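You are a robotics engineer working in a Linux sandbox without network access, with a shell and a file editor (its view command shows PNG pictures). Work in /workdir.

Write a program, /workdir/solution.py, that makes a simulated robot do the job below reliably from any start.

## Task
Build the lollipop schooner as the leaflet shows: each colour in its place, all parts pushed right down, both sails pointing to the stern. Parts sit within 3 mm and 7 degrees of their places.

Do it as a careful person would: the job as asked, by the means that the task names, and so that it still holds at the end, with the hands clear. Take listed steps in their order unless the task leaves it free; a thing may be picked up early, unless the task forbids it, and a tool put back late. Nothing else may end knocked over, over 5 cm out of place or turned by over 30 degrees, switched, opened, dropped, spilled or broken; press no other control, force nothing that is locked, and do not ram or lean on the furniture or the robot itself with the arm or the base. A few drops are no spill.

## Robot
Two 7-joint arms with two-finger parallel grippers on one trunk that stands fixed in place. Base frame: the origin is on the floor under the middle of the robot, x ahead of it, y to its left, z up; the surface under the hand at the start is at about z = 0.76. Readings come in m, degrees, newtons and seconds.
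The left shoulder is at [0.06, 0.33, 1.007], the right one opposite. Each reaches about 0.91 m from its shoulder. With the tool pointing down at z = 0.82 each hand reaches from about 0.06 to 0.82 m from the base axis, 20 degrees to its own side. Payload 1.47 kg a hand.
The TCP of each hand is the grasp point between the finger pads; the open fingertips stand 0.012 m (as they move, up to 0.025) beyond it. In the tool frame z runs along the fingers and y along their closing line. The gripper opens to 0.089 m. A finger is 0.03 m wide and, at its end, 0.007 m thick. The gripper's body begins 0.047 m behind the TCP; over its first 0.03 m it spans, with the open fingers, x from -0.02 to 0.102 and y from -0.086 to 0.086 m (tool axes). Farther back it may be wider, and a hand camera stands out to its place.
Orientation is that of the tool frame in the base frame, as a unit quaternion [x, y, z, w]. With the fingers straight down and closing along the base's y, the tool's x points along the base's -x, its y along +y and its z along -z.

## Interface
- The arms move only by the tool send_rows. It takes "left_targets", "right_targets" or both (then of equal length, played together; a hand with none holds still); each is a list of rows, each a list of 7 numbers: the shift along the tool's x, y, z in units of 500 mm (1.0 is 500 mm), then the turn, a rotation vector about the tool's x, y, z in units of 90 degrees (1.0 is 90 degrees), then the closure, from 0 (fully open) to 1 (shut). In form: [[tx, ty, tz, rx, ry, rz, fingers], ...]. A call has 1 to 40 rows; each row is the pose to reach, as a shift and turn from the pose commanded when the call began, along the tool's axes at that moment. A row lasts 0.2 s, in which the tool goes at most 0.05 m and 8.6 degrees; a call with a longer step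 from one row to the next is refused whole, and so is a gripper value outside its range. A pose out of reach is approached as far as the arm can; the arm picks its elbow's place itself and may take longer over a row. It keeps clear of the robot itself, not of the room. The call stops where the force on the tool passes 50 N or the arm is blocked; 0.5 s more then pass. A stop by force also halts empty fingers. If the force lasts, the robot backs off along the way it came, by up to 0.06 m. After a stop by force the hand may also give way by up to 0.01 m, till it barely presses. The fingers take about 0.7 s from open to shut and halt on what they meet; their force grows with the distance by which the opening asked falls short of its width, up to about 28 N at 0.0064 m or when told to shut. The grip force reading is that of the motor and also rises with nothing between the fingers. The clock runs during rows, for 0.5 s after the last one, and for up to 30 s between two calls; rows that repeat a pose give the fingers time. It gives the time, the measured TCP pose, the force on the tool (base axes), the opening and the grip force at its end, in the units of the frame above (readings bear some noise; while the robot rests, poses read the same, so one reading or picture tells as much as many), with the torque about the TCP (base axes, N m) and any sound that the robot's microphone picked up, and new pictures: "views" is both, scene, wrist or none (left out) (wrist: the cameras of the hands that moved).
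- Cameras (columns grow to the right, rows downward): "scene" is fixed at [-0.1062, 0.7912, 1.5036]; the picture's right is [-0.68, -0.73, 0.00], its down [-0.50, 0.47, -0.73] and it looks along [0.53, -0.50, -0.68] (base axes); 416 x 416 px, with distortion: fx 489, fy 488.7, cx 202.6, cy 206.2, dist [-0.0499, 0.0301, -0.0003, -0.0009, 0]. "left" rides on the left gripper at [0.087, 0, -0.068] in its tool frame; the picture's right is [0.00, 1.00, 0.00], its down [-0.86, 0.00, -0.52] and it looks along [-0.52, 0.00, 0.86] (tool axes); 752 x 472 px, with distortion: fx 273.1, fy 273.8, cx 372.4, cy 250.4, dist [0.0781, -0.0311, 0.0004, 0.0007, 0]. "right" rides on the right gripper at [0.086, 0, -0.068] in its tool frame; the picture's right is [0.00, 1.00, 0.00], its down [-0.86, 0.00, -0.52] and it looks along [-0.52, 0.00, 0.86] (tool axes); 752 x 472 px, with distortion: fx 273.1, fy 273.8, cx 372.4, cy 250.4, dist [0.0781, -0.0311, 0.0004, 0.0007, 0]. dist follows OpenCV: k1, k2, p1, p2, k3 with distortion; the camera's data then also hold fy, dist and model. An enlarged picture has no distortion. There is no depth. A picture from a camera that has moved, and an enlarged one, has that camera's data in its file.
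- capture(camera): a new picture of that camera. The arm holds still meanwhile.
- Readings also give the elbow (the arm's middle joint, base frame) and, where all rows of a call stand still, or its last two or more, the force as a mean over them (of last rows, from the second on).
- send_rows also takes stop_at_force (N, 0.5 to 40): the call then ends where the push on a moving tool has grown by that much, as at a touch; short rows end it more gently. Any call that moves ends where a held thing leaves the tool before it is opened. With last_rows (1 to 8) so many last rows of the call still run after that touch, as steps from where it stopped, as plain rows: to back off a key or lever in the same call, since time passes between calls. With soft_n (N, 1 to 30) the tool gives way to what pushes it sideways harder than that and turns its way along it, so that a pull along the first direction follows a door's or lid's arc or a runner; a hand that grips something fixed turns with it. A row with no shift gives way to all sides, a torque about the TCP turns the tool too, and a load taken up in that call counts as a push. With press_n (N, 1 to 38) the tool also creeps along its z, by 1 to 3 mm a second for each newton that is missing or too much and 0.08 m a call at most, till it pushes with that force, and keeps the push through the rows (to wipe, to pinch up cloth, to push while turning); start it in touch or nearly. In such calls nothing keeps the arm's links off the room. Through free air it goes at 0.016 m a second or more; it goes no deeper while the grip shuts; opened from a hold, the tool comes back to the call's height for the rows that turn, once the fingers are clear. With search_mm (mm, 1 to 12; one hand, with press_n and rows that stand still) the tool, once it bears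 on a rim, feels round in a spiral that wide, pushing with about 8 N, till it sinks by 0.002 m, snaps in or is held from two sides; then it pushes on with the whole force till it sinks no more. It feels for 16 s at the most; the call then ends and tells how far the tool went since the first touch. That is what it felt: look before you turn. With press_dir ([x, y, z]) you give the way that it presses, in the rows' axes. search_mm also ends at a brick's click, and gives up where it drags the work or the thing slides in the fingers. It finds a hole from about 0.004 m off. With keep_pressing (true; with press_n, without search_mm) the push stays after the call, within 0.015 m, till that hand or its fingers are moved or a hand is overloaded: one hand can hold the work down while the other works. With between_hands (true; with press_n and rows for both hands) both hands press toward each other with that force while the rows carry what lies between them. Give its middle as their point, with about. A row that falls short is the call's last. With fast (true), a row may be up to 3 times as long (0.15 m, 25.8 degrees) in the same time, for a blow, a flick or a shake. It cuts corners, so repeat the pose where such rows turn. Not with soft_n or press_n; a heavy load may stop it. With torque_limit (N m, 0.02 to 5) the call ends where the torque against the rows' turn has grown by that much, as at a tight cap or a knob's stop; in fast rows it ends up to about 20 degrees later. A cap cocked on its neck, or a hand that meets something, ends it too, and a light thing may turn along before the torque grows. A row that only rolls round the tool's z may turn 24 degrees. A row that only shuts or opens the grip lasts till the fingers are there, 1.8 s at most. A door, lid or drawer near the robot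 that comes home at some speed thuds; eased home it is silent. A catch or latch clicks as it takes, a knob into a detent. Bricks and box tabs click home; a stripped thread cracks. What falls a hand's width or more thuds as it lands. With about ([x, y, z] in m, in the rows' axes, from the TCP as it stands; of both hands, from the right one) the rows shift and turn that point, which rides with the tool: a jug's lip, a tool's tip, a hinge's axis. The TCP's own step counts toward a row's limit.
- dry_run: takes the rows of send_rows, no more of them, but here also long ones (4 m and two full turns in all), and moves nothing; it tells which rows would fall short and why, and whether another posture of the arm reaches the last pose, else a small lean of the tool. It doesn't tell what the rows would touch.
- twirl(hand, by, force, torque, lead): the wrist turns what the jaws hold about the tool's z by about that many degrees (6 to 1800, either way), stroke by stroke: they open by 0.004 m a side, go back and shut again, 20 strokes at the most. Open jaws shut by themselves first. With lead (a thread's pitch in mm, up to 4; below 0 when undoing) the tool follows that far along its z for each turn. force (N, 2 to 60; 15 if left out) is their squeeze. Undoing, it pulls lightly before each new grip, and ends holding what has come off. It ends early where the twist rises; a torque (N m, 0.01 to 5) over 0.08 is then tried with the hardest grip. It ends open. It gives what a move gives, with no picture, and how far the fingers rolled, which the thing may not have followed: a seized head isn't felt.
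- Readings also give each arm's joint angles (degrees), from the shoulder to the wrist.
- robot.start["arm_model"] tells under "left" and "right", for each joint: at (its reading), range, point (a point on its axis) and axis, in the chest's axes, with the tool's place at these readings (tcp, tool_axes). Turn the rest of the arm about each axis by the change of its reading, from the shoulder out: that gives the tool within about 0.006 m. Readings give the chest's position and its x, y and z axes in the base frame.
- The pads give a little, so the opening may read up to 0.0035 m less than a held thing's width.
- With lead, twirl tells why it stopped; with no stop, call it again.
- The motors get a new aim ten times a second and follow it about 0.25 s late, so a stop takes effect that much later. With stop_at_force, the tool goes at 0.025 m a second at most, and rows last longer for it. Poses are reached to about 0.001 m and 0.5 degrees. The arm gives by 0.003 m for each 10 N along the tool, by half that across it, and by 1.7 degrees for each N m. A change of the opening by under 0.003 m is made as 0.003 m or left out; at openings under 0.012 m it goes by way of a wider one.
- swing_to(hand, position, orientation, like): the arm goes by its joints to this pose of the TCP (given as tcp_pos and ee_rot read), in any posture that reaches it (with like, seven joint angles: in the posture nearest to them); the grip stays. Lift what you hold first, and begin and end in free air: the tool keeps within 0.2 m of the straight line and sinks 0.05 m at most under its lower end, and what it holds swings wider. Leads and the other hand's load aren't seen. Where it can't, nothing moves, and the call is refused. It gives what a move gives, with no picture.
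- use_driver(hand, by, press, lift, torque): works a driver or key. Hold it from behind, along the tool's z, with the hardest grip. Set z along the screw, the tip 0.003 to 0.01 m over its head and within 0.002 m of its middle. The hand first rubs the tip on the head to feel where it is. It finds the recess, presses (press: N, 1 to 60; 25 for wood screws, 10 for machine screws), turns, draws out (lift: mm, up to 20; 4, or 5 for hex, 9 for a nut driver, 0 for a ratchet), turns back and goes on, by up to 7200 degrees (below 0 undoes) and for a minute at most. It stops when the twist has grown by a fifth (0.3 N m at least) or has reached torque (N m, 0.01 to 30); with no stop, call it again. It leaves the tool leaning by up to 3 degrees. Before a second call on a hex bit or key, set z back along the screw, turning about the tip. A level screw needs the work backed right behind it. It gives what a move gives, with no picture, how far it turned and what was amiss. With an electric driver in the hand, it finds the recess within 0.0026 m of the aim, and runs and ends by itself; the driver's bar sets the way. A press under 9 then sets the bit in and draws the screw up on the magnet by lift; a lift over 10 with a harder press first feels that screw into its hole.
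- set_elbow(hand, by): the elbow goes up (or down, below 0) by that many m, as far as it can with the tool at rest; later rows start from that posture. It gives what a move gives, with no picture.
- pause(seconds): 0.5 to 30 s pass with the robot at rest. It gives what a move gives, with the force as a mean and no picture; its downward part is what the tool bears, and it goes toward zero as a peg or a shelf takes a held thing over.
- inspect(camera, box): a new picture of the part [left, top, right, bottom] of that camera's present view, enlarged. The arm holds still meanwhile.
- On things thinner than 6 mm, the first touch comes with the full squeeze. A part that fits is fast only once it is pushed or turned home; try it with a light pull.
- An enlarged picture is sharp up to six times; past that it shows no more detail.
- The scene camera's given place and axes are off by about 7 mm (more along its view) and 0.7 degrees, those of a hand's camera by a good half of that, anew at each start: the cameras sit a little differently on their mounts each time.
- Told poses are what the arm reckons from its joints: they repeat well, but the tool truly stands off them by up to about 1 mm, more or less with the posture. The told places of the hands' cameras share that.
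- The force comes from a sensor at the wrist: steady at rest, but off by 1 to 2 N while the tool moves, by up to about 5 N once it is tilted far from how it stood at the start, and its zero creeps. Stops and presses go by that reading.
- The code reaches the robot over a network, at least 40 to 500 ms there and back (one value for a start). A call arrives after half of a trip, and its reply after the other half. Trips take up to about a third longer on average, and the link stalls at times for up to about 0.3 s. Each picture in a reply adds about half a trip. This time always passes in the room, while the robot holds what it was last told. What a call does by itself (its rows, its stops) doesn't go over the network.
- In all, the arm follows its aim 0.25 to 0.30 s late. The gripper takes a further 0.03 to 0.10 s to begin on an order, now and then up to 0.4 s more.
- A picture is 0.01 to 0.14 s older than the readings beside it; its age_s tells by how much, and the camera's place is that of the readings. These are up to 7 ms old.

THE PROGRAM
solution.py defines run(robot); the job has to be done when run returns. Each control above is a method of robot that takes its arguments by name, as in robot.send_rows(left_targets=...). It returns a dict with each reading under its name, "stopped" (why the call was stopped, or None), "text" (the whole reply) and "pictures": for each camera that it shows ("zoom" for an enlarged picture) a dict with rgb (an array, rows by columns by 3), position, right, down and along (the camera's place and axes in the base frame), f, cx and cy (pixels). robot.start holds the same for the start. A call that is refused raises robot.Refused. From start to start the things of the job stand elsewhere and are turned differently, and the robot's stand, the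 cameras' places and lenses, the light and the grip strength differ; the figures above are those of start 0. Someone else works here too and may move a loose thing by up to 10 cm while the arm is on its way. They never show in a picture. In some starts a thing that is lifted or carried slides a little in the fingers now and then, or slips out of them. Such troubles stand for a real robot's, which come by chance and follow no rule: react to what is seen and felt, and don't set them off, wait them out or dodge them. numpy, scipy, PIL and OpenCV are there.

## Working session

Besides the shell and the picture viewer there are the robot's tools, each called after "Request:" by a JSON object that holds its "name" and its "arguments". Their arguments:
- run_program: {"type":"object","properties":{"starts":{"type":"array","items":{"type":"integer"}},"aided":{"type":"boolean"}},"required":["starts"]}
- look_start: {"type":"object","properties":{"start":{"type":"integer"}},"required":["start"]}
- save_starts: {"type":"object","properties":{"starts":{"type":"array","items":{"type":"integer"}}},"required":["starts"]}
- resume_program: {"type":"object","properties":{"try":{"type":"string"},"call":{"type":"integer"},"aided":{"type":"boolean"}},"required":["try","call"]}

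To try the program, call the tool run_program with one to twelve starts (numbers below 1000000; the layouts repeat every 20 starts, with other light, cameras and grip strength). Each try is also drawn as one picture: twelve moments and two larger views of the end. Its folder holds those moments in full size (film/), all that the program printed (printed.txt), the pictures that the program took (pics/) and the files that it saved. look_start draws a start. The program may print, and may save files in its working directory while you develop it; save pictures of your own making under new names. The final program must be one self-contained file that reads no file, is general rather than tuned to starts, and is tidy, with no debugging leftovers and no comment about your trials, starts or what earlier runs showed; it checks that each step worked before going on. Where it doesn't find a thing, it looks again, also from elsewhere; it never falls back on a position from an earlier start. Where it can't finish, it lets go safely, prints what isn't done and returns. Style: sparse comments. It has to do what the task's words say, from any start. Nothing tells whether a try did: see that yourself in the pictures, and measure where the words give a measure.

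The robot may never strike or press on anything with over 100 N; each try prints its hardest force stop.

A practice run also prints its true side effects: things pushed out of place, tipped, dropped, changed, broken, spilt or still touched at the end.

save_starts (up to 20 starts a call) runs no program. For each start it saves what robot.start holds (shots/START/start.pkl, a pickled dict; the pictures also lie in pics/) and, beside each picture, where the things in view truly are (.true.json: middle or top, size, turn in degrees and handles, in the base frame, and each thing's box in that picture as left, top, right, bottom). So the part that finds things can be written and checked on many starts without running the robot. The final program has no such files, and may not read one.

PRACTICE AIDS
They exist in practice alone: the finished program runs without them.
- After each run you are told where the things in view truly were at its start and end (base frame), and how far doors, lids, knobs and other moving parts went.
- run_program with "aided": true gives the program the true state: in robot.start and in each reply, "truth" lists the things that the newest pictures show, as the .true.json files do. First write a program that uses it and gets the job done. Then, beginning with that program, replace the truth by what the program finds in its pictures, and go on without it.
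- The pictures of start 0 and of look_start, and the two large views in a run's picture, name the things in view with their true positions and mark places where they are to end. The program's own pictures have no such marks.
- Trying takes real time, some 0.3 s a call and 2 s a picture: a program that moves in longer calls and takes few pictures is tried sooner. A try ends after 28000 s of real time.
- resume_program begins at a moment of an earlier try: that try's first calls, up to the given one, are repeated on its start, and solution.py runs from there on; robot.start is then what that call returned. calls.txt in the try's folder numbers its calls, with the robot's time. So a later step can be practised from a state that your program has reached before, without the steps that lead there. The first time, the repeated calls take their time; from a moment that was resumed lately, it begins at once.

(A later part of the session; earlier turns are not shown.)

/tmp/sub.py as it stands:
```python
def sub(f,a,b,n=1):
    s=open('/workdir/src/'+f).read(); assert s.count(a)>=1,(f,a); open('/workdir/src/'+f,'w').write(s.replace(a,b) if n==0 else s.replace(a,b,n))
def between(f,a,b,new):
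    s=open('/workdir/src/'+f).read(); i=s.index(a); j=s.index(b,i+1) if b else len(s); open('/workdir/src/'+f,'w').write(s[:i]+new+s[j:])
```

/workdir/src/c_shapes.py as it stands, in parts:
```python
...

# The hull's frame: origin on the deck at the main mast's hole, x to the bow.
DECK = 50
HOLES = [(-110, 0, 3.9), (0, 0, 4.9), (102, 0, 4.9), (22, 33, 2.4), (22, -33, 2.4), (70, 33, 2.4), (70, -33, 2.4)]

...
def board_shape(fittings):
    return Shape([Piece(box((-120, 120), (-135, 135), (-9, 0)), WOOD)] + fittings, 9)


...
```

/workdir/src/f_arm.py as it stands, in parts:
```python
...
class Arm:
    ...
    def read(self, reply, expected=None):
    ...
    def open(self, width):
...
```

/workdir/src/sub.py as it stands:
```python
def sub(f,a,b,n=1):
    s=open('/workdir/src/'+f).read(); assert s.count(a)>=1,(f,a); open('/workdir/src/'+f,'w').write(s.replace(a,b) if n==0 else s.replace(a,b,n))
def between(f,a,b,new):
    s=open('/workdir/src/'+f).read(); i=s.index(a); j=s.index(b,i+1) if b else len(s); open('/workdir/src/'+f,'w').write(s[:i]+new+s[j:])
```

```bash
cd /workdir; cat > /tmp/e1.py <<'EOF'
exec(open('/workdir/src/sub.py').read())
sub('c_shapes.py','''# The hull's frame: origin on the deck at the main mast's hole, x to the bow.
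DECK = 50
''','''# The hull's frame: origin on the deck at the main mast's hole, x to the bow.
DECK, BOARD = 50, 9
''')
sub('c_shapes.py',"(-135, 135), (-9, 0))","(-135, 135), (-BOARD, 0))")
EOF
python3 /tmp/e1.py; cat src/i_plan.py; awk 'length>130 {print FILENAME": "FNR": "length}' src/[a-y]_*.py; cat /tmp/dr1.txt /tmp/dr2.txt
```

```text
# ---------------------------------------------------------------- choosing how to hold a part

# Closing direction; width, middle and reach of the faces gripped, and spacing of the pinches (mm); a cost.
PATCHES = {
    'rudder': [(Y, 14, (-6, 0, 8), 19, 3, 0), (Y, 6, (-29, 0, -24), 14, 3, 0.6),
               (X, 38, (-6, 0, 8), 8, 2, 0.3), (X, 24, (-29, 0, -30), 8, 2, 0)],
    'cabin': [(Y, 42, (0, 0, 24), 27, 4, 0), (X, 54, (0, 0, 24), 21, 4, 0.3)],
    'lifebuoy': [(level(a), 40, (0, 0, 0), 5, 3, 0) for a in range(0, 90, 15)] + [(Z, 12, (15, 0, 0), 6, 4, 1.5)],
    'mast': [(Y, 10, (0, 0, 97), 52, 6, 0), (Y, 16, (0, 0, 22), 22, 5, 0)],
    'lollipop': [(level(90, rise), 26, (0, 0, 0), 3, 3, rise / 40 - 1.5) for rise in (0, 25, 50)],
    'sail': [(Y, 3.4, (-40, 0, 42), 42, 6, 0), (Y, 18, (0, 0, 25), 25, 5, 0.3), (Z, 50, (0, 0, 25), 9, 3, 1.5)],
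    'pennant': [(level(a), 14, (0, 0, 10), 10, 3, abs(a - 90) / 100) for a in (60, 90, 120)]
    + [(Y, 2, (-23, 0, 10), 16, 3, 0.8), (Z, 21, (0, 0, 10.5), 7, 3, 1)]}
GAPE, CAGE, STANDOFF = 10 * MM, 9.5 * MM, 0.055

Pinches = collections.namedtuple('Pinches', 'tools widths costs families')
Choice = collections.namedtuple('Choice', 'cost arm width tool poses')


def symmetries(kind):
    """The turns that leave the part looking the same."""
    count = 24 if SHAPES[kind].round else {'cabin': 2, 'lifebuoy': 4}.get(kind, 1)
    turns = [turn(Z, 360 * k / count) for k in range(count)]
    return np.array(turns + [T @ turn(X, 180) for T in turns if kind == 'lifebuoy'])


def nearest_like(kind, goal, T):
    """The pose that is as good as `goal` and turned least from T."""
    if SHAPES[kind].round:
        return frame(goal[:3, 3], goal[:3, 2], T[:3, 1])
    return min(goal @ symmetries(kind), key=lambda G: gap(G, T)[1])


@functools.cache
def pinches_of(kind):
    """Tool poses, in the part's frame, at which the pads get a good hold on it."""
    def plane(half, spacing):
        count = int(half / spacing)
        return spacing * MM * np.mgrid[-count:count + 1, 0:1, -count:count + 1].reshape(3, -1).T

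    shape, rows = SHAPES[kind], []
    surface = np.vstack([shape.skin[:, :3], shape.cloud])
    margin = (5 if shape.round else 1.5) * MM
    for number, (closing, width, middle, reach, spacing, cost) in enumerate(PATCHES[kind.split()[-1]]):
        base, width = frame(np.array(middle) * MM, X if closing[2] else -Z, closing), width * MM
        patch, spots = plane(reach, max(1, spacing - 3)), plane(1.2 * reach + 15, spacing) + MM * Z
        patch = patch[np.max([shape.distance(apply(base, patch + s * Y * width / 2), 0.01) for s in (-1, 1)], 0) < 0.35 * MM]
        proud = apply(inv(base), surface)
        proud = proud[np.abs(np.abs(proud[:, 1]) - width / 2 - 0.0117) < 0.011] * [1, 0, 1]
        proud = proud[thin_out(proud, 1.5 * MM)]
        for degrees in range(0, 181 if shape.round and not closing[2] else 360, 15):
            R = turn(Y, degrees)
            inner, outer = (points @ R[:3, :3] - spots[:, None] for points in (patch, proud))
            clash = ((np.abs(outer[..., 0]) < 0.0155 + margin) & (outer[..., 2] < margin)).any(1)
            covered = (np.abs(inner[..., 0]) < 0.0138) & (np.abs(inner[..., 2] + 0.0195) < 0.018) & ~clash[:, None]
            for k in np.flatnonzero(covered.any(1)):
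                points = inner[k, covered[k]]
                size, (x, _, z), contact = norm(points.std(0)) / MM, points.mean(0), apply(base, patch[covered[k]].mean(0))
                if size > 2.1 and z > -0.022 and (abs(x) < 0.005 or (abs(x) < 0.011 and z > -0.009)):
                    price = cost + 7 / size ** 2 + 15 * abs(x) - 1.5 * MM / z + 8 * norm(contact[:2])
                    rows += [(base @ R @ pose(spots[k] - tip_reach(width) * Z) @ turn(Z, flip), width, price,
                              (number, degrees, flip, contact[2] // 0.025)) for flip in (0, 180)]
    tools, widths, costs, families = map(np.array, zip(*rows))
    return Pinches(tools, widths, costs, np.unique(families, axis=0, return_inverse=True)[1].ravel())


def pinch_of(arm):
    return Pinches(inv(arm.grip)[None], np.array([arm.pinch]), np.zeros(1), np.zeros(1, int))


def fingertips(width):
    return np.array(box((-0.0155, 0.0155), width / 2 * np.array([-1, -1, 1, 1]) + [-0.007, 0, 0, 0.007], (tip_reach(width),)))


class Site:
    """A pose at which a hand is to take or leave a part, and what each pinch would cost there.

    The part comes or goes over a vertical stretch `lift`. It may be let go up to `slack` too high.
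    """

    def __init__(self, arms, part, T, pinches, lift, slack=None, margin=2 * MM):
        self.arms, self.room, self.pinches, self.lift, self.margin = arms, arms[0].room, pinches, lift, margin
        self.gape = 5 * margin
        self.things = [t for t in self.room.things if t is not part]
        self.part, self.leaving = Thing(part.kind, T), slack is not None
        self.poses = poses = T @ symmetries(part.kind) @ pinches.tools[:, None]
        tilt = angle(poses[..., :3, 2], -Z)
        cost = np.where(tilt < 100, (tilt / 65) ** 2, np.inf)
        for D in (inv(mishap) @ poses for mishap in self.room.mishaps):
            cost += 2.5 * np.exp(-(norm(D[..., :3, 3], axis=2) / 0.02) ** 2 - 4 * (4 - np.trace(D, 0, 2, 3)))
        relief = Relief(self.room, self.things, T[:3, 3], 0.26)
        for width in np.unique(pinches.widths):
            k = np.isfinite(cost) & (pinches.widths == width)[:, None]
            tips = np.vstack([fingertips(width), fingertips(width + self.gape)])
            short = np.maximum(0, 0.9 * margin - relief.height_over(apply(poses[k], tips)).min(1))
            cost[k] += np.where(short > (slack or 1.5 * MM), np.inf, 60 * short)
            poses[k] = moved(poses[k], short[:, None] * Z)
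        k = np.isfinite(cost)
        keys = np.round(poses[k][:, :3, :3] * 20 + 0.123).reshape(-1, 9) @ 41.0 ** np.arange(9)
        self.rough, self.attitude = cost, np.full(cost.shape, -1)
        _, firsts, self.attitude[k] = np.unique(keys, return_index=True, return_inverse=True)
        self.strain = np.array([[0.4 * arm.chain.postures(P, 10)[1].min(initial=np.inf) for P in poses[k][firsts]] + [np.inf]
                                for arm in arms])
        self.tried = np.zeros(self.strain.shape, bool)
        self.extra = np.full(cost.shape, np.nan)
        self.doubt = np.zeros((pinches.families.max() + 1, cost.shape[1]))

    def costs(self):
        return self.rough + self.strain[:, self.attitude] + np.where(np.isnan(self.extra), self.doubt[self.pinches.families], self.extra)

    def crowding(self, poses, width):
        """What it costs that the hand comes near other things, shut and lifting or open and backing off."""
        shut, wide = hand_shape(round(width, 4)), hand_shape(round(width + self.gape, 4))
        stages = [(wide, -share * STANDOFF * poses[:, :3, 2], 1 + 3 * share) for share in (0, 0.35, 0.7, 1)]
        stages += [(shut, share * self.lift * Z, 1 + share) for share in (0, 0.3, 0.6, 1)]
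        room, things = np.full(len(poses), 0.008), self.things + [self.arms[0].realm, self.arms[0].other.realm]
        for shape, shifts, need in stages:
            k = room >= self.margin
            P = moved(poses, shifts)[k]
            room[k] = np.minimum(room[k], self.room.clearance(shape, P, things, 0.008 * need) / need + 0.5 * MM)
        k = room >= self.margin
        room[k] *= clearance(wide, poses[k], [self.part], 0.002) > 0.0005
        return np.where(room >= self.margin, 0.003 / np.maximum(room, self.margin) - 0.375, np.inf)

    def check(self, a, i, j):
        """The true costs of arms a with pinches i in their symmetric forms j."""
        new, attitudes = np.isnan(self.extra[i, j]), self.attitude[i, j]
        for width in np.unique(self.pinches.widths[i[new]]):
            k = new & (self.pinches.widths[i] == width)
            self.extra[i[k], j[k]] = extra = self.crowding(self.poses[i[k], j[k]], width)
            np.add.at(self.doubt, (self.pinches.families[i[k]], j[k]), np.where(np.isinf(extra), 0.1, 0.15))
        for k in np.flatnonzero(np.isfinite(self.extra[i, j])):
            key = a[k], attitudes[k]
            if not self.tried[key]:
                self.tried[key] = True
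                self.strain[key] = 0.4 * self.approach(self.arms[a[k]], self.poses[i[k], j[k]])[1]
        return self.rough[i, j] + self.strain[a, attitudes] + self.extra[i, j]

    def approach(self, arm, T, near=None):
        """A posture from which the arm can do its straight moves round the tool pose T, and its cost."""
        stops = [backed(T, STANDOFF), T, shifted(T, self.lift * Z)]
        first, *others = stops[::-1] if self.leaving else stops
        return arm.posture(first, self.things + [arm.foot, arm.other.realm], others, near)

    def widest(self, arm):
        """How much the hand can open where it stands."""
        gapes = [g for g in (GAPE, 0.7 * GAPE) if clearance(arm.hand(width=arm.pinch + g).shape, arm.T[None], self.things)[0] > MM]
        return max(gapes, default=self.gape)

    def handy(self, arm):
        """For the one pinch that the arm has: the best posture to begin from."""
        j = np.flatnonzero(np.isfinite(self.costs()[0, 0]))
        costs = self.check(0 * j, 0 * j, j)
        options = [(cost, *self.approach(arm, self.poses[0, k], arm.q)) for cost, k in zip(costs, j) if np.isfinite(cost)]
        return min(options, key=lambda o: o[0] + 0.3 * o[2], default=(0, None))[1]


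def choose(pinches, sites, wanted=25, rounds=30):
    """Ways to serve all the sites with one pinch, cheapest first."""
    arms, found = sites[0].arms, []
    spent = np.zeros((len(arms), len(pinches.costs)))
    for turn_ in range(rounds):
        costs = [site.costs() for site in sites]
        total = spent + pinches.costs + sum(c.min(2) for c in costs) - RNG.gumbel(0, 0.2, spent.shape)
        order = np.argsort(total, axis=None)[:40 + 6 * turn_]
        a, i = np.unravel_index(order[np.isfinite(total.flat[order])], total.shape)
        if not len(i) or (len(found) >= wanted and turn_ > 2):
            break
        variants = [c[a, i].argmin(1) for c in costs]
        total = pinches.costs[i] + sum(site.check(a, i, j) for site, j in zip(sites, variants))
        for k in np.flatnonzero(np.isfinite(total)):
            spent[a[k], pinches.families == pinches.families[i[k]]] += 0.3
            spent[a[k], i[k]] = np.inf
            found.append(Choice(total[k], arms[a[k]], pinches.widths[i[k]], pinches.tools[i[k]],
                                [site.poses[i[k], j[k]] for site, j in zip(sites, variants)]))
    return sorted(found, key=lambda choice: choice.cost)


def varied(choices):
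    """The choices in order of cost, but with like ones put off."""
    counts, ranked = collections.Counter(), []
    for c in choices:
        key = (c.arm.side, c.width, *np.round(c.tool[:3, 2] * 2), *np.round(apply(c.tool, 0.024 * Z) / 0.008))
        ranked.append((c.cost + 1.5 * counts[key], c))
        counts[key] += 1
    return [c for _, c in sorted(ranked, key=lambda o: o[0])]


def reachable(choice, sites):
    return all(site.approach(choice.arm, T)[0] is not None for site, T in zip(sites, choice.poses))


def handover_room(tools, width, held, held_width):
    """How near the taking hand, at each of the tool poses, comes to the giving one."""
    wide, giver = hand_shape(round(width + GAPE, 4)), Thing('hand', held, hand_shape(round(held_width, 4)))
    opened = [Thing('hand', backed(held, d), hand_shape(round(held_width + GAPE, 4))) for d in (0, 0.02)]
    room = clearance(wide, tools, [giver], 0.008)
    for shape, shift, things in ((hand_shape(round(width, 4)), 0, opened), (wide, 0.02, [giver]), (wide, STANDOFF, [giver])):
        k = room > 0
        room[k] = np.minimum(room[k], clearance(shape, moved(tools[k], -shift * tools[k, :3, 2]), things, 0.008))
    return room


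class Handover(Site):
    """The other hand as a site: it holds the part with tool pose `held`. Poses are in the part's frame."""

    def __init__(self, target, giver, held, held_width):
        self.arms, self.pinches, self.held, self.held_width = target.arms, target.pinches, held, held_width
        self.poses, self.margin = symmetries(target.part.kind) @ self.pinches.tools[:, None], target.margin + 0.8 * MM
        apart = angle(self.poses[..., :3, 2], held[:3, 2])
        self.rough = np.where(apart > 55, (apart / 100 - 1) ** 2, np.inf)
        self.strain = np.array([[np.inf if arm is giver else 0] for arm in self.arms])
        self.attitude, self.tried = np.zeros(apart.shape, int), np.ones(self.strain.shape, bool)
        self.extra, self.doubt = np.full(apart.shape, np.nan), np.zeros(target.doubt.shape)

    def crowding(self, poses, width):
        room = handover_room(poses, width, self.held, self.held_width)
        return np.where(room > self.margin, 0.006 / np.maximum(room, MM) - 0.75, np.inf)


def handovers(target, giver, part, held, held_width):
    """Yields choices for the other hand that serve the target, with the postures in which the hands meet."""
    if 'lollipop' in part.kind:  # It breaks between two hands.
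        return
    for choice in choose(target.pinches, [target, Handover(target, giver, held, held_width)], 8, 14)[:8]:
        if postures := reachable(choice, [target]) and meeting(giver, part, held, choice.poses[1]):
            yield choice, postures


def meeting(giver, part, held, tool):
    """Postures in which one arm holds the part out and the other stands ready to take it."""
    taker, room = giver.other, giver.room
    things = [t for t in room.things if t is not part] + [giver.foot, taker.foot]
    a, b = held[:3, 2], tool[:3, 2]
    middle = frame((held[:3, 3] + tool[:3, 3]) / 2, a + b - 0.05 * (held[:3, 0] + tool[:3, 0]), a - b)
    across = unit(taker.chain.shoulder - giver.chain.shoulder)
    options = []
    for _ in range(150):
        spot = np.array([max(room.front + RNG.uniform(0.09, 0.2), 0.36), RNG.uniform(-0.2, 0.3), room.table + RNG.uniform(0.12, 0.33)])
        T = frame(spot, -Z, across) @ twist(np.r_[0, 0, 0, RNG.normal(0, [0.3, 0.4, 0.5])]) @ inv(middle)
        cost = sum(arm.chain.postures(T @ G, 10)[1].min(initial=np.inf) for arm, G in ((giver, held), (taker, tool)))
        options.append((cost + 8 * spot[2], T))
    for cost, T in sorted((o for o in options if np.isfinite(o[0])), key=lambda o: o[0])[:25]:
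        stops = [[T @ G, backed(T @ G, STANDOFF)] for G in (held, tool)]
        if min(room.clearance(hand_shape(0.04), np.concatenate(stops), things, 0.03).min(),
               room.clearance(part.shape, T[None], things, 0.03)[0]) < 0.025:
            continue
        give = giver.posture(stops[0][0], things + [taker.realm], stops[0][1:], giver.q)[0]
        if give is not None:
            take = taker.posture(stops[1][1], things + giver.body(give)[:-1], stops[1][:1], taker.q)[0]
            if take is not None and arms_apart(giver, give, stops[0], take, stops[1]):
                return give, take
    return None


def arms_apart(giver, give, giving, take, taking):
    """Whether each arm keeps off the other's hand while the taker closes in and the giver backs off."""
    giver_at, giver_back = giver.chain.track(np.array(giving), [give] * 2)[0]
    taker_at, taker_back = giver.other.chain.track(np.array(taking), [take] * 2)[0]
    return all(min(giver.link_clearance([a], giver.other.body(b))[0], giver.other.link_clearance([b], giver.body(a))[0]) > MARGIN / 3
               for a, b in ((giver_at, taker_back), (giver_at, taker_at), (giver_back, taker_at)))


def free_space(room, part, poses):
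    """For each pose of the lying part, in what share of the ways it could slide without meeting anything."""
    others = [t for t in room.things if t is not part]
    free, total = np.ones((8, len(poses)), bool), 0
    for distance in (4, 9, 15, 23):
        slid = np.array([moved(poses, MM * (distance * level(a) + 3 * Z)) for a in range(0, 360, 45)])[free]
        on_table = apply(slid, [part.shape.middle])[:, 0, 0] > room.front
        free[free] = (room.clearance(part.shape, slid, others, MM) > 0) & on_table
        total = total + free.mean(0) / 4
    return total


def resting_places(room, part, downs):
    """Poses in which the part touches a free, flat spot with one of its directions `downs` down, the best first."""
    model, centre = Model(part.kind), np.array([room.front + 0.2, part.middle[1] / 2 + 0.05, 0])
    poses = np.array([pose(centre + RNG.uniform(-1, 1, 3) * [0.15, 0.45, 0]) @ turn(Z, RNG.uniform(0, 360))
                      @ aligning(down, -Z) @ pose(-model.centre) for down in RNG.choice(downs, 1500)])
    relief, points = Relief(room, room.things, centre, 0.6), apply(poses, model.rim)
    poses = moved(poses, -relief.height_over(points).min(1)[:, None] * Z)
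    ground = -relief.height_over(round_about(points, 0.008).reshape(len(poses), -1, 3) * [1, 1, 0])
    flat = (np.ptp(ground, axis=1) < MM) & (ground[:, 0] < room.table + 0.012) & (points[..., 0].min(1) > room.front + 0.04)
    poses = poses[flat & (room.depth(points).max(1) < -0.04)][:120]
    merit = free_space(room, part, poses)
    cost = norm(poses[:, :2, 3] - part.middle[:2], axis=1) - 4 * merit - 0.5 * poses[:, 2, 2]
    cost += 12 * np.maximum(room.depth(poses[:, :3, 3]), -0.13)
    return poses[merit > 0.7][np.argsort(cost[merit > 0.7])]


def tools_behind(part, way):
    """Poses of the shut fingers just behind the part, for a push along `way`, and their costs."""
    hand, centre, heights = hand_shape(0), apply(part.T, Model(part.kind).centre), apply(part.T, part.shape.corners)[:, 2]
    tools, costs = [], []
    for rise, aside, lean, yaw in itertools.product(np.arange(1, min(np.ptp(heights) / MM - 2, 24), 1.5), (0, 6, -6), (0, 20), range(0, 360, 90)):
        tip = frame(np.r_[centre[:2], heights.min() + (rise + lean / 8) * MM], -Z, way) @ turn(X, lean)
        tools.append(tip @ pose([aside * MM, 0, -tip_reach(0)]) @ turn(Z, yaw))
        costs.append(rise / 12 + abs(aside) / 10 + lean / 60 + (yaw % 180) / 200)
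    k = clearance(hand, np.array(tools), [part], MM) <= 0
    tools, back = np.array(tools)[k], np.zeros((k.sum(), 1))
    for step in (part.shape.radius + 0.03) / 2 ** np.arange(1, 8):
        back += step * (clearance(hand, moved(tools, -(back + step) * way), [part], 3 * MM) < 2 * MM)[:, None]
    return moved(tools, -(back + step) * way), np.array(costs)[k]


def tools_astride(part, way):
    """Poses of the fingers on both sides of a lollipop's stick, which they drag without a squeeze, and their costs."""
    axis, tools, costs = part.T[:3, 2], [], []
    for along, depth, roll, pitch, yaw in itertools.product(range(33, 70, 7), (-1, 0.5, 2, 3.5, 5), (0, 10, -10), (0, 10, -10), (0, 180)):
        tip = frame(apply(part.T, -along * MM * Z), -Z, np.cross(Z, axis)) @ turn(X, roll) @ turn(Y, pitch)
        tools.append(tip @ pose((depth * MM - tip_reach(CAGE)) * Z) @ turn(Z, yaw))
        costs.append(along / 100 - depth / 8 + abs(roll) / 40 + abs(pitch) / 40)
    k = (clearance(hand_shape(CAGE), np.array(tools), [part]) > 1.5 * MM) & (-0.4 < way @ axis < 0.75) & (abs(axis[2]) < 0.7)
    return np.array(tools)[k], np.array(costs)[k]


def ways_to_push(arms, part):
    """Yields an arm, its posture, its opening, a pose of its fingers at the part and a shift that takes it into the open."""
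    room, others = arms[0].room, [t for t in arms[0].room.things if t is not part]
    shifts = np.array([d * level(a) for d in (0.012, 0.02, 0.032, 0.048, 0.068) for a in range(0, 360, 15)])
    here = np.tile(part.T, (len(shifts), 1, 1))
    clear = np.all([room.clearance(part.shape, moved(here, s * shifts + 3 * MM * Z), others, MM) > 0 for s in np.arange(1, 6) / 5], 0)
    clear &= shifts[:, 0] > min(room.front + 0.015 - part.middle[0], -0.1 * MM)
    merit = free_space(room, part, moved(here, shifts)) - 3 * norm(shifts, axis=1) + RNG.normal(0, 0.03, len(shifts))
    kinds = [(CAGE, tools_astride, 0.15)] * ('lollipop' in part.kind) + [(0, tools_behind, 0)]
    options = [(m + bonus, shift, width, find) for m, shift in zip(merit[clear], shifts[clear]) for width, find, bonus in kinds]
    for _, shift, width, find in sorted(options, key=lambda o: -o[0]):
        tools, costs = find(part, unit(shift))
        shift = shift + 3 * MM * unit(shift)
        stages = [*np.linspace(0, shift, 4), 0.025 * Z, 0.05 * Z, shift + 0.025 * Z, shift + 0.05 * Z]
        gaps = np.min([room.clearance(hand_shape(width), moved(tools, d), others, 4 * MM) for d in stages], 0)
        k = gaps > 1.2 * MM
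        for T in tools[k][np.argsort((costs - gaps / (3 * MM))[k])][:20]:
            things, through = others + [arm.foot for arm in arms], [T, shifted(T, shift)]
            ways = [(*arm.posture(shifted(T, 0.05 * Z), things + [arm.other.realm], through, arm.q), arm) for arm in arms]
            q, _, arm = min(ways, key=lambda o: o[1])
            if q is not None:
                yield arm, q, width, T, shift
src/c_shapes.py: 234: 131
src/d_vision.py: 116: 132
src/f_arm.py: 191: 135
src/f_arm.py: 259: 135
src/f_arm.py: 322: 131
src/g_find.py: 68: 133
src/h_search.py: 142: 132
src/i_plan.py: 111: 137
src/i_plan.py: 149: 131
src/i_plan.py: 241: 135
src/i_plan.py: 262: 133
src/i_plan.py: 298: 146
src/i_plan.py: 312: 138
src/i_plan.py: 325: 134
src/j_job.py: 16: 136
src/j_job.py: 101: 138
src/j_job.py: 118: 142
src/j_job.py: 140: 132
src/j_job.py: 148: 132
src/j_job.py: 365: 136
src/j_job.py: 390: 136
src/j_job.py: 636: 132
src/j_job.py: 637: 141
src/j_job.py: 639: 134
20 13 calls 274 sim 456 cpu 84 CAGE:redl51
30 13 calls 270 sim 448 cpu 74 PASS_ON gap18@swin gap27@<gen CAGE:teal23
```

```bash
cd /workdir; cat src/d_vision.py src/g_find.py
```

```text
# ---------------------------------------------------------------- pictures

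# Colour; then, in hundredths, a weight and the means, spreads and correlations of log(R/G), log(B/G) and log(brightness).
PALETTE = [
    (RED, 47, 113, -18, 539, 28, 8, 15, -60, -37, 17), (RED, 33, 147, -26, 511, 14, 13, 23, 35, -26, -10),
    (RED, 19, 118, -35, 484, 24, 18, 34, 0, -15, 12), (TEAL, 67, -99, 5, 487, 26, 6, 26, -47, -10, -4),
    (TEAL, 25, -88, 5, 544, 28, 6, 13, -40, -1, -9), (TEAL, 7, -57, -8, 429, 23, 11, 29, -72, -4, 9),
    (YELLOW, 40, 36, -140, 530, 9, 32, 16, -55, -51, 4), (YELLOW, 39, 47, -128, 480, 9, 34, 25, -47, -43, 3),
    (YELLOW, 21, 10, -97, 554, 11, 49, 6, -77, -32, 19), (BLUE, 54, -55, 38, 506, 14, 8, 25, -68, 14, -41),
    (BLUE, 25, -53, 22, 556, 15, 13, 6, -70, 6, -14), (BLUE, 21, -29, 28, 429, 19, 14, 34, -89, -22, 21),
    (WHITE, 67, 6, -7, 545, 6, 7, 13, -71, -57, 54), (WHITE, 25, 12, -13, 510, 6, 7, 20, -57, -10, 10),
    (WHITE, 9, 24, -27, 469, 8, 10, 25, -63, -7, 7), (BROWN, 67, 64, -66, 483, 10, 16, 36, -50, -62, 2),
    (BROWN, 28, 42, -32, 494, 17, 15, 35, -90, -66, 51), (BROWN, 5, 28, -59, 555, 14, 17, 6, -77, -19, 3),
    (WOOD, 70, 29, -52, 524, 6, 9, 19, -73, -35, 22), (WOOD, 25, 13, -38, 551, 9, 12, 8, -74, -39, 25),
    (WOOD, 5, 34, -48, 439, 14, 22, 31, -87, 36, -48), (NAVY, 55, 5, 24, 437, 15, 25, 60, -86, -77, 60),
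    (NAVY, 26, 36, -18, 432, 8, 9, 32, -25, -68, -2), (NAVY, 19, -40, 73, 442, 16, 7, 14, -84, -43, 37),
    (DARK, 55, 11, -8, 380, 7, 7, 72, -34, -20, -19), (DARK, 31, 50, -70, 384, 9, 17, 36, -51, -48, 2),
    (DARK, 13, 43, 1, 281, 36, 39, 37, -66, 26, -13), (CLOTH, 86, -108, 64, 480, 16, 6, 27, -17, -24, -36),
    (CLOTH, 11, -102, 57, 531, 15, 9, 14, -11, 15, -43), (CLOTH, 3, -15, 23, 437, 28, 30, 75, -87, 53, -70)]


def colour_table():
    """For each RGB cell, how likely each colour is."""
    c = np.log(np.indices((64, 64, 64)).reshape(3, -1).T * 4 + 8.0)
    features = np.column_stack([c[:, 0] - c[:, 1], c[:, 2] - c[:, 1], c.max(1)])
    table = np.zeros((len(c), CLOTH + 1), np.float32)
    table[:, ANY] = 0.01
    for colour, *numbers in PALETTE:
        weight, mean, sigma, (xy, xz, yz) = np.split(np.array(numbers) / 100, [1, 4, 7])
        C = np.array([[1, xy, xz], [xy, 1, yz], [xz, yz, 1]]) * np.outer(sigma, sigma) * 1.2
        d = features - mean
        table[:, colour] += weight * (1 + (d @ inv(C) * d).sum(1) / 8) ** -5.5 / np.sqrt(np.linalg.det(C)) / 16
    return table / table.sum(1, keepdims=True)


COLOURS = colour_table()


def camera_pose(picture):
    axes = np.column_stack([picture['right'], picture['down'], picture['along']])
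    return pose(picture['position'], Rotation.from_matrix(axes).as_matrix())


def lens_of(picture):
    """Camera matrix and distortion."""
    f, fy = picture['f'], picture.get('fy', picture['f'])
    K = np.array([[f, 0, picture['cx'] - 0.5], [0, fy, picture['cy'] - 0.5], [0, 0, 1]])
    return K, np.array(picture.get('dist', np.zeros(5)), float)


def sample(image, uv):
    shape, count = uv.shape[:-1], uv.size // 2
    uv = np.resize(uv.astype(np.float32), (count // 1000 + 1, 1000, 2))
    values = cv2.remap(image, uv, None, cv2.INTER_LINEAR, borderMode=cv2.BORDER_REPLICATE)
    return values.reshape(-1, *image.shape[2:])[:count].reshape(shape + image.shape[2:])


class Camera:
    """A pinhole camera that sees a little less than the real one, and the robot's parts before it."""

    def __init__(self, picture, T, hands=()):
        self.T, self.hands = T, list(hands)
        K, dist = lens_of(picture)
        self.f, self.centre = K.diagonal()[:2] * (1.05 if dist.any() else 1), K[:2, 2]
        self.size = np.array(np.shape(picture['rgb'])[1::-1])

    @property
    def eye(self):
        return self.T[:3, 3]

    def project(self, points):
        """Pixels of world points, and their depths."""
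        v = (points - self.eye) @ self.T[:3, :3]
        return v[..., :2] / np.maximum(v[..., 2:], 1e-3) * self.f + self.centre, v[..., 2]

    def rays(self, uv):
        p = (np.reshape(uv, (-1, 2)) - self.centre) / self.f
        return unit(np.column_stack([p, np.ones(len(p))])) @ self.T[:3, :3].T

    def inside(self, uv, margin=2):
        return ((uv > margin) & (uv < self.size - 1 - margin)).all(-1)

    def cast(self, rays, things):
        """Distance, colour and index of the thing that each ray meets."""
        far, colour, which = np.full(len(rays), 9.0), np.zeros(len(rays), int), np.full(len(rays), -1)
        for i, thing in enumerate(list(things) + self.hands):
            which[thing.cast(self.eye, rays, far, colour)] = i
        return far, colour, which

    def sees(self, points, things, margin=25):
        """Which of the points are in the picture and not hidden."""
        uv, depth = self.project(points)
        far = self.cast(unit(points - self.eye), things)[0]
        return self.inside(uv, margin) & (depth > 0.04) & (far > norm(points - self.eye, axis=1) - 2 * MM)


class View(Camera):
    def __init__(self, picture, T, hands, arm):
        super().__init__(picture, T, hands)
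        self.arm = arm
        K, dist = lens_of(picture)
        plain = np.vstack([np.column_stack([np.diag(self.f), self.centre]), Z])
        maps = cv2.initUndistortRectifyMap(K, dist, None, plain, self.size.tolist(), cv2.CV_32FC1)
        rgb = cv2.remap(np.asarray(picture['rgb'], np.float32), *maps, cv2.INTER_CUBIC, borderMode=cv2.BORDER_REPLICATE)
        self.rgb = cv2.GaussianBlur(rgb, (0, 0), 0.6)

    def cells(self, rgb):
        """Rows of COLOURS, once the camera's colour cast is taken out."""
        c = np.clip(np.maximum(rgb * self.arm.balance, 4 * rgb - 765), 0, 255).astype(np.int32) >> 2
        return (c[..., 0] << 12) + (c[..., 1] << 6) + c[..., 2]


def outline(thing, view, scene, count=260):
    """The thing's visible colour edges: points in its frame, picture normals, the colours either side and which side is outside."""
    E = thing.shape.edges
    to_eye = unit(apply(inv(thing.T), view.eye) - E[:, :3])
    a, b = (E[:, 6:9] * to_eye).sum(1), (E[:, 9:] * to_eye).sum(1)
    E = E[np.maximum(a, b) > 0]
    a, b = a[np.maximum(a, b) > 0], b[np.maximum(a, b) > 0]
    E = E[(a * b < 0) | ((E[:, 6:9] * E[:, 9:]).sum(1) < 0.6)]
    points = apply(thing.T, E[:, :3])
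    uv, depth = view.project(points)
    along = view.project(points + 1e-4 * E[:, 3:6] @ thing.T[:3, :3].T)[0] - uv
    ok = view.inside(uv, 4) & (depth > 0.02)
    if not ok.any():
        return np.zeros((0, 3)), None, None, None
    E, points, uv, normal = E[ok], points[ok], uv[ok], unit(along[ok])[:, ::-1] * [1, -1]
    k = thin_out(uv, 2.0)
    E, points, uv, normal = E[k], points[k], uv[k], normal[k]
    reach = norm(points - view.eye, axis=1)
    things = [thing] + [t for t in scene if t is not thing]
    offsets = np.array([-1.6, -0.4, 0.4, 1.6])[:, None, None]
    far, colour, which = (v.reshape(4, -1) for v in view.cast(view.rays(uv + offsets * normal), things))
    own = (which == 0) & (np.abs(far - reach) < 0.004)
    hidden = (which > 0) & (far < reach - 0.001)
    ok = ((own[1] | own[2]) & ~hidden.any(0) & (colour[1] != colour[2])
          & (colour[0] == colour[1]) & (colour[2] == colour[3]))
    k = np.flatnonzero(ok)
    k = k[np.unique(np.linspace(0, len(k) - 1, min(count, len(k))).astype(int))]
    return E[k, :3], normal[k], colour[1:3, k].T, 1.0 * (which[1, k] == 0) - (which[2, k] == 0)


def edge_candidates(view, uv, normal, colours, reach):
    """For each search line, the offsets (px) and merits of the three likeliest edges."""
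    s = np.arange(-reach - 3, reach + 4)
    line = uv[:, None] + s[None, :, None] * normal[:, None]
    side = normal[:, None, ::-1] * [1, -1]
    rgb = (sample(view.rgb, line) + sample(view.rgb, line + side) + sample(view.rgb, line - side)) / 3
    slope = norm(rgb[:, 2:] - rgb[:, :-2], axis=2)
    before, here, after = slope[:, 1:-3], slope[:, 2:-2], slope[:, 3:-1]
    offset = s[3:-3] + np.clip(0.5 * (after - before) / np.maximum(2 * here - before - after, 1e-3), -0.5, 0.5)
    cells = view.cells(rgb)
    A, B = (COLOURS[cells, colours[:, k, None]] * (colours[:, k, None] != ANY) for k in (0, 1))

    def match(mine, theirs, known, a, b):
        mine, theirs = np.maximum(mine[:, a], mine[:, b]), np.minimum(theirs[:, a], theirs[:, b])
        return 0.1 + 0.9 * np.maximum(mine, (1 - theirs) * np.where(known, 0.35, 1)[:, None])

    merit = match(A, B, colours[:, 0] != ANY, np.s_[:-6], np.s_[1:-5]) * match(B, A, colours[:, 1] != ANY, np.s_[6:], np.s_[5:-1])
    contrast = here / (rgb[:, 3:-3].max(2) + 40)
    merit *= (here >= before) * (here > after) * contrast ** 2 / (contrast ** 2 + 0.1 ** 2) * view.inside(line[:, 3:-3])
    best = np.argsort(-merit, axis=1)[:, :3]
    return np.take_along_axis(offset, best, 1), np.take_along_axis(merit, best, 1)


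def spread(shift, degrees, axes=np.eye(3), lever=(0, 0, 0)):
    """Information matrix of a pose known to `shift` mm and `degrees` in these axes, at `lever` from its middle."""
    sigma = np.r_[np.broadcast_to(shift, 3) * MM, np.radians(np.broadcast_to(degrees, 3))]
    A = np.eye(6)
    A[:3, 3:] = np.cross(lever, np.eye(3))
    A = np.kron(np.eye(2), axes[:3, :3].T) @ A
    return A.T @ np.diag(sigma ** -2.0) @ A


def fit(priors, views, scene, ranges=(4, 2, 1), mounts=None, steady=False):
    """Moves the things (keys of `priors`) till their edges meet those in the views.

    Unless `steady`, all views but the first may shift a little as well. So may the cameras on the arms in `mounts`.
    Outlines may look a little too wide or narrow. Sets each thing's count of search lines and the share that found support.
    """
    things, arms = list(priors), list(mounts or {})
    loose = [] if steady else list(views[1:])
    movers = things + loose
    slack = [spread(0.6, 0.08) if view.arm is views[0].arm else spread(1.5, 0.2) for view in loose]
    prior = block_diag(*priors.values(), *slack, *[mounts[arm] for arm in arms], np.eye(len(things)) / (0.25 * MM) ** 2)
    for i, thing in enumerate(things if len(views) == 1 else []):
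        sight = unit(thing.middle - views[0].eye)
        prior[6 * i:6 * i + 3, 6 * i:6 * i + 3] += np.outer(sight, sight) / (0.2 * MM) ** 2
    scene = things + [t for t in scene if t not in priors]
    total = np.zeros(len(prior))
    for span in ranges:
        rows = [(np.zeros((1, len(prior))), np.zeros((1, 3)), np.zeros((1, 3)), np.ones(1), np.full(1, -1))]
        for (v, view), (i, thing) in itertools.product(enumerate(views), enumerate(things)):
            points, normal, colours, outward = outline(thing, view, scene)
            if len(points) < 6:
                continue
            points = apply(thing.T, points)
            uv, depth = view.project(points)
            g = np.stack([((view.project(points + 1e-4 * e)[0] - uv) * normal).sum(1) / 1e-4 for e in np.eye(3)], 1)
            J = np.zeros((len(points), len(movers) + len(arms), 6))
            J[:, i] = np.hstack([g, np.cross(points - thing.middle, g)])
            own = -np.hstack([g, np.cross(points - view.eye, g)])
            if view in loose:
                J[:, len(things) + v - 1] = own
            if view.arm in arms:
                J[:, len(movers) + arms.index(view.arm)] = own @ np.kron(np.eye(2), view.T[:3, :3])
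            reach = int(np.clip(span * MM * view.f[0] / np.median(depth), 3, 45))
            offsets, merits = edge_candidates(view, uv, normal, colours, reach)
            swell = np.outer(outward * view.f[0] / depth, np.eye(len(things))[i])
            rows.append((np.hstack([J.reshape(len(J), -1), swell]), offsets, merits, np.full(len(J), reach), np.full(len(J), i)))
        J, offsets, merits, reach, owner = (np.concatenate(c) for c in zip(*rows))
        step = np.zeros(len(prior))
        for share in (0.6, 0.6, 0.45, 0.3, 0.3, 0.2, 0.15, 0.1):
            sigma = np.maximum(share * reach, 0.9)
            w = merits * np.exp(-0.5 * ((offsets - (J @ step)[:, None]) / sigma[:, None]) ** 2)
            held = w.sum(1) / (w.sum(1) + 0.12)
            aim = (w * offsets).sum(1) / (w.sum(1) + 1e-9)
            weight = held / (4 * sigma)
            H = J.T @ (J * weight[:, None]) + prior
            step = np.linalg.solve(H, J.T @ (weight * aim) - prior @ total)
        total[:-len(things)] += step[:-len(things)]
        steps = [twist(s) for s in step[:-len(things)].reshape(-1, 6)]
        for mover, D in zip(movers, steps):
            mover.T = about(mover.middle if mover in things else mover.eye, D) @ mover.T
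        for arm, D in zip(arms, steps[len(movers):]):
            arm.mount = arm.mount @ D
            for view in views:
                view.T = view.T @ D if view.arm is arm else view.T
    for i, thing in enumerate(things):
        thing.lines = int((owner == i).sum())
        thing.support = held[owner == i].sum() / max(thing.lines, 1)


# ---------------------------------------------------------------- finding the hull, the boards and the clutter

def plan_points(z):
    xy = CORNER + CELL * (np.indices(GRID).transpose(1, 2, 0) + 0.5)
    return np.dstack([xy, np.full(GRID, z)])


def plan_colours(view, z, things=()):
    """How likely each colour is over the plan at height z; all zero where the view doesn't show it."""
    points = plan_points(z)
    seen = view.sees(points.reshape(-1, 3), things, 2).reshape(GRID)
    seen = cv2.erode(seen.astype(np.uint8), np.ones((3, 3)))
    return COLOURS[view.cells(sample(view.rgb, view.project(points)[0]))] * seen[..., None]


def front_edge(views, table):
    cloth = np.max([plan_colours(v, table)[..., [CLOTH, BLUE]].sum(2) for v in views], 0) > 0.5
    cloth = cv2.morphologyEx(cloth.astype(np.uint8), cv2.MORPH_OPEN, np.ones((3, 3)))
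    return CORNER[0] + CELL * np.median(cloth.argmax(0)[cloth.any(0)])


def match_outline(views, kind, z, front, taken):
    """The level pose at which the thing's wooden top best stands out from the cloth, and how well (0 to 1)."""
    colours = np.array([plan_colours(v, z) for v in views])
    colours = colours.sum(0) / np.maximum(colours.sum((0, 3)), 0.5)[..., None]
    wood, cloth = colours[..., [WOOD, BROWN]].sum(2), colours[..., [CLOTH, BLUE, NAVY]].sum(2)
    points = plan_points(z)
    wood[points[..., 0] < front - 0.015] = 0
    for thing in taken:
        wood[thing.distance(plan_points(thing.T[2, 3]), 0.01) < 0.004] = 0
    image = np.pad(wood - cloth, 50).astype(np.float32)
    corners, best = SHAPES[kind].pieces[0].corners, (-np.inf,)
    for degrees in range(0, 360 if kind == 'hull' else 180, 3):
        polygon = cv2.convexHull((apply(turn(Z, degrees), corners)[:, 1::-1] * 16 / CELL + 800).astype(np.int32))
        top = cv2.fillConvexPoly(np.zeros((101, 101), np.float32), polygon, 1, shift=4)
        rim, around = top - cv2.erode(top, np.ones((11, 11))), cv2.dilate(top, np.ones((9, 9))) - top
        template = 0.25 * top / top.sum() + 0.35 * rim / rim.sum() - 0.4 * around / around.sum()
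        _, score, _, (j, i) = cv2.minMaxLoc(cv2.matchTemplate(image, template, cv2.TM_CCORR))
        best = max(best, (score, i, j, degrees))
    score, i, j, degrees = best
    return pose(points[i, j]) @ turn(Z, degrees), score


def balance_colours(arm, views, things):
    """Sets the gains that give the wood its usual colour in this arm's pictures."""
    ratios = []
    for view in (v for v in views if v.arm is arm):
        uv = np.mgrid[3:view.size[0]:6, 3:view.size[1]:6].reshape(2, -1).T
        rgb = sample(view.rgb, uv[view.cast(view.rays(uv), things)[1] == WOOD]) + 1
        ratios += list((rgb / rgb[:, 1:2])[rgb.max(1) < 235])
    if len(ratios) > 100:
        arm.balance = (np.array([1.33, 1, 0.59]) / np.median(ratios, 0)).astype(np.float32)


def map_clutter(room, views):
    """Clutter is whatever covers the cloth, apart from the things of the job and specks."""
    def disc(radius):
        return cv2.getStructuringElement(cv2.MORPH_ELLIPSE, (2 * radius + 1,) * 2)

    def inside(mask):
        return CELL * (cv2.distanceTransform(mask, cv2.DIST_L2, 5) - cv2.distanceTransform(1 - mask, cv2.DIST_L2, 5))

    points = plan_points(room.table)
    free = np.max([plan_colours(v, room.table, room.things)[..., [CLOTH, BLUE]].sum(2) for v in views], 0) > 0.7
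    near = np.min([thing.distance(points + 0.004 * Z, 0.05) for thing in room.things], 0)
    free = cv2.morphologyEx((free | (near < 0.014) | (points[..., 0] < room.front + 0.02)).astype(np.uint8), cv2.MORPH_OPEN, disc(2))
    labels = cv2.connectedComponents(free, connectivity=4)[1]
    clutter = cv2.morphologyEx((labels != labels[0, 0]).astype(np.uint8), cv2.MORPH_OPEN, disc(5))
    behind = CELL * np.cumsum(clutter * (points[..., 0] > room.front + 0.27), 0)
    room.inside, room.walls = inside(clutter), np.dstack([inside(clutter * (behind > d)) for d in SETBACKS])
```

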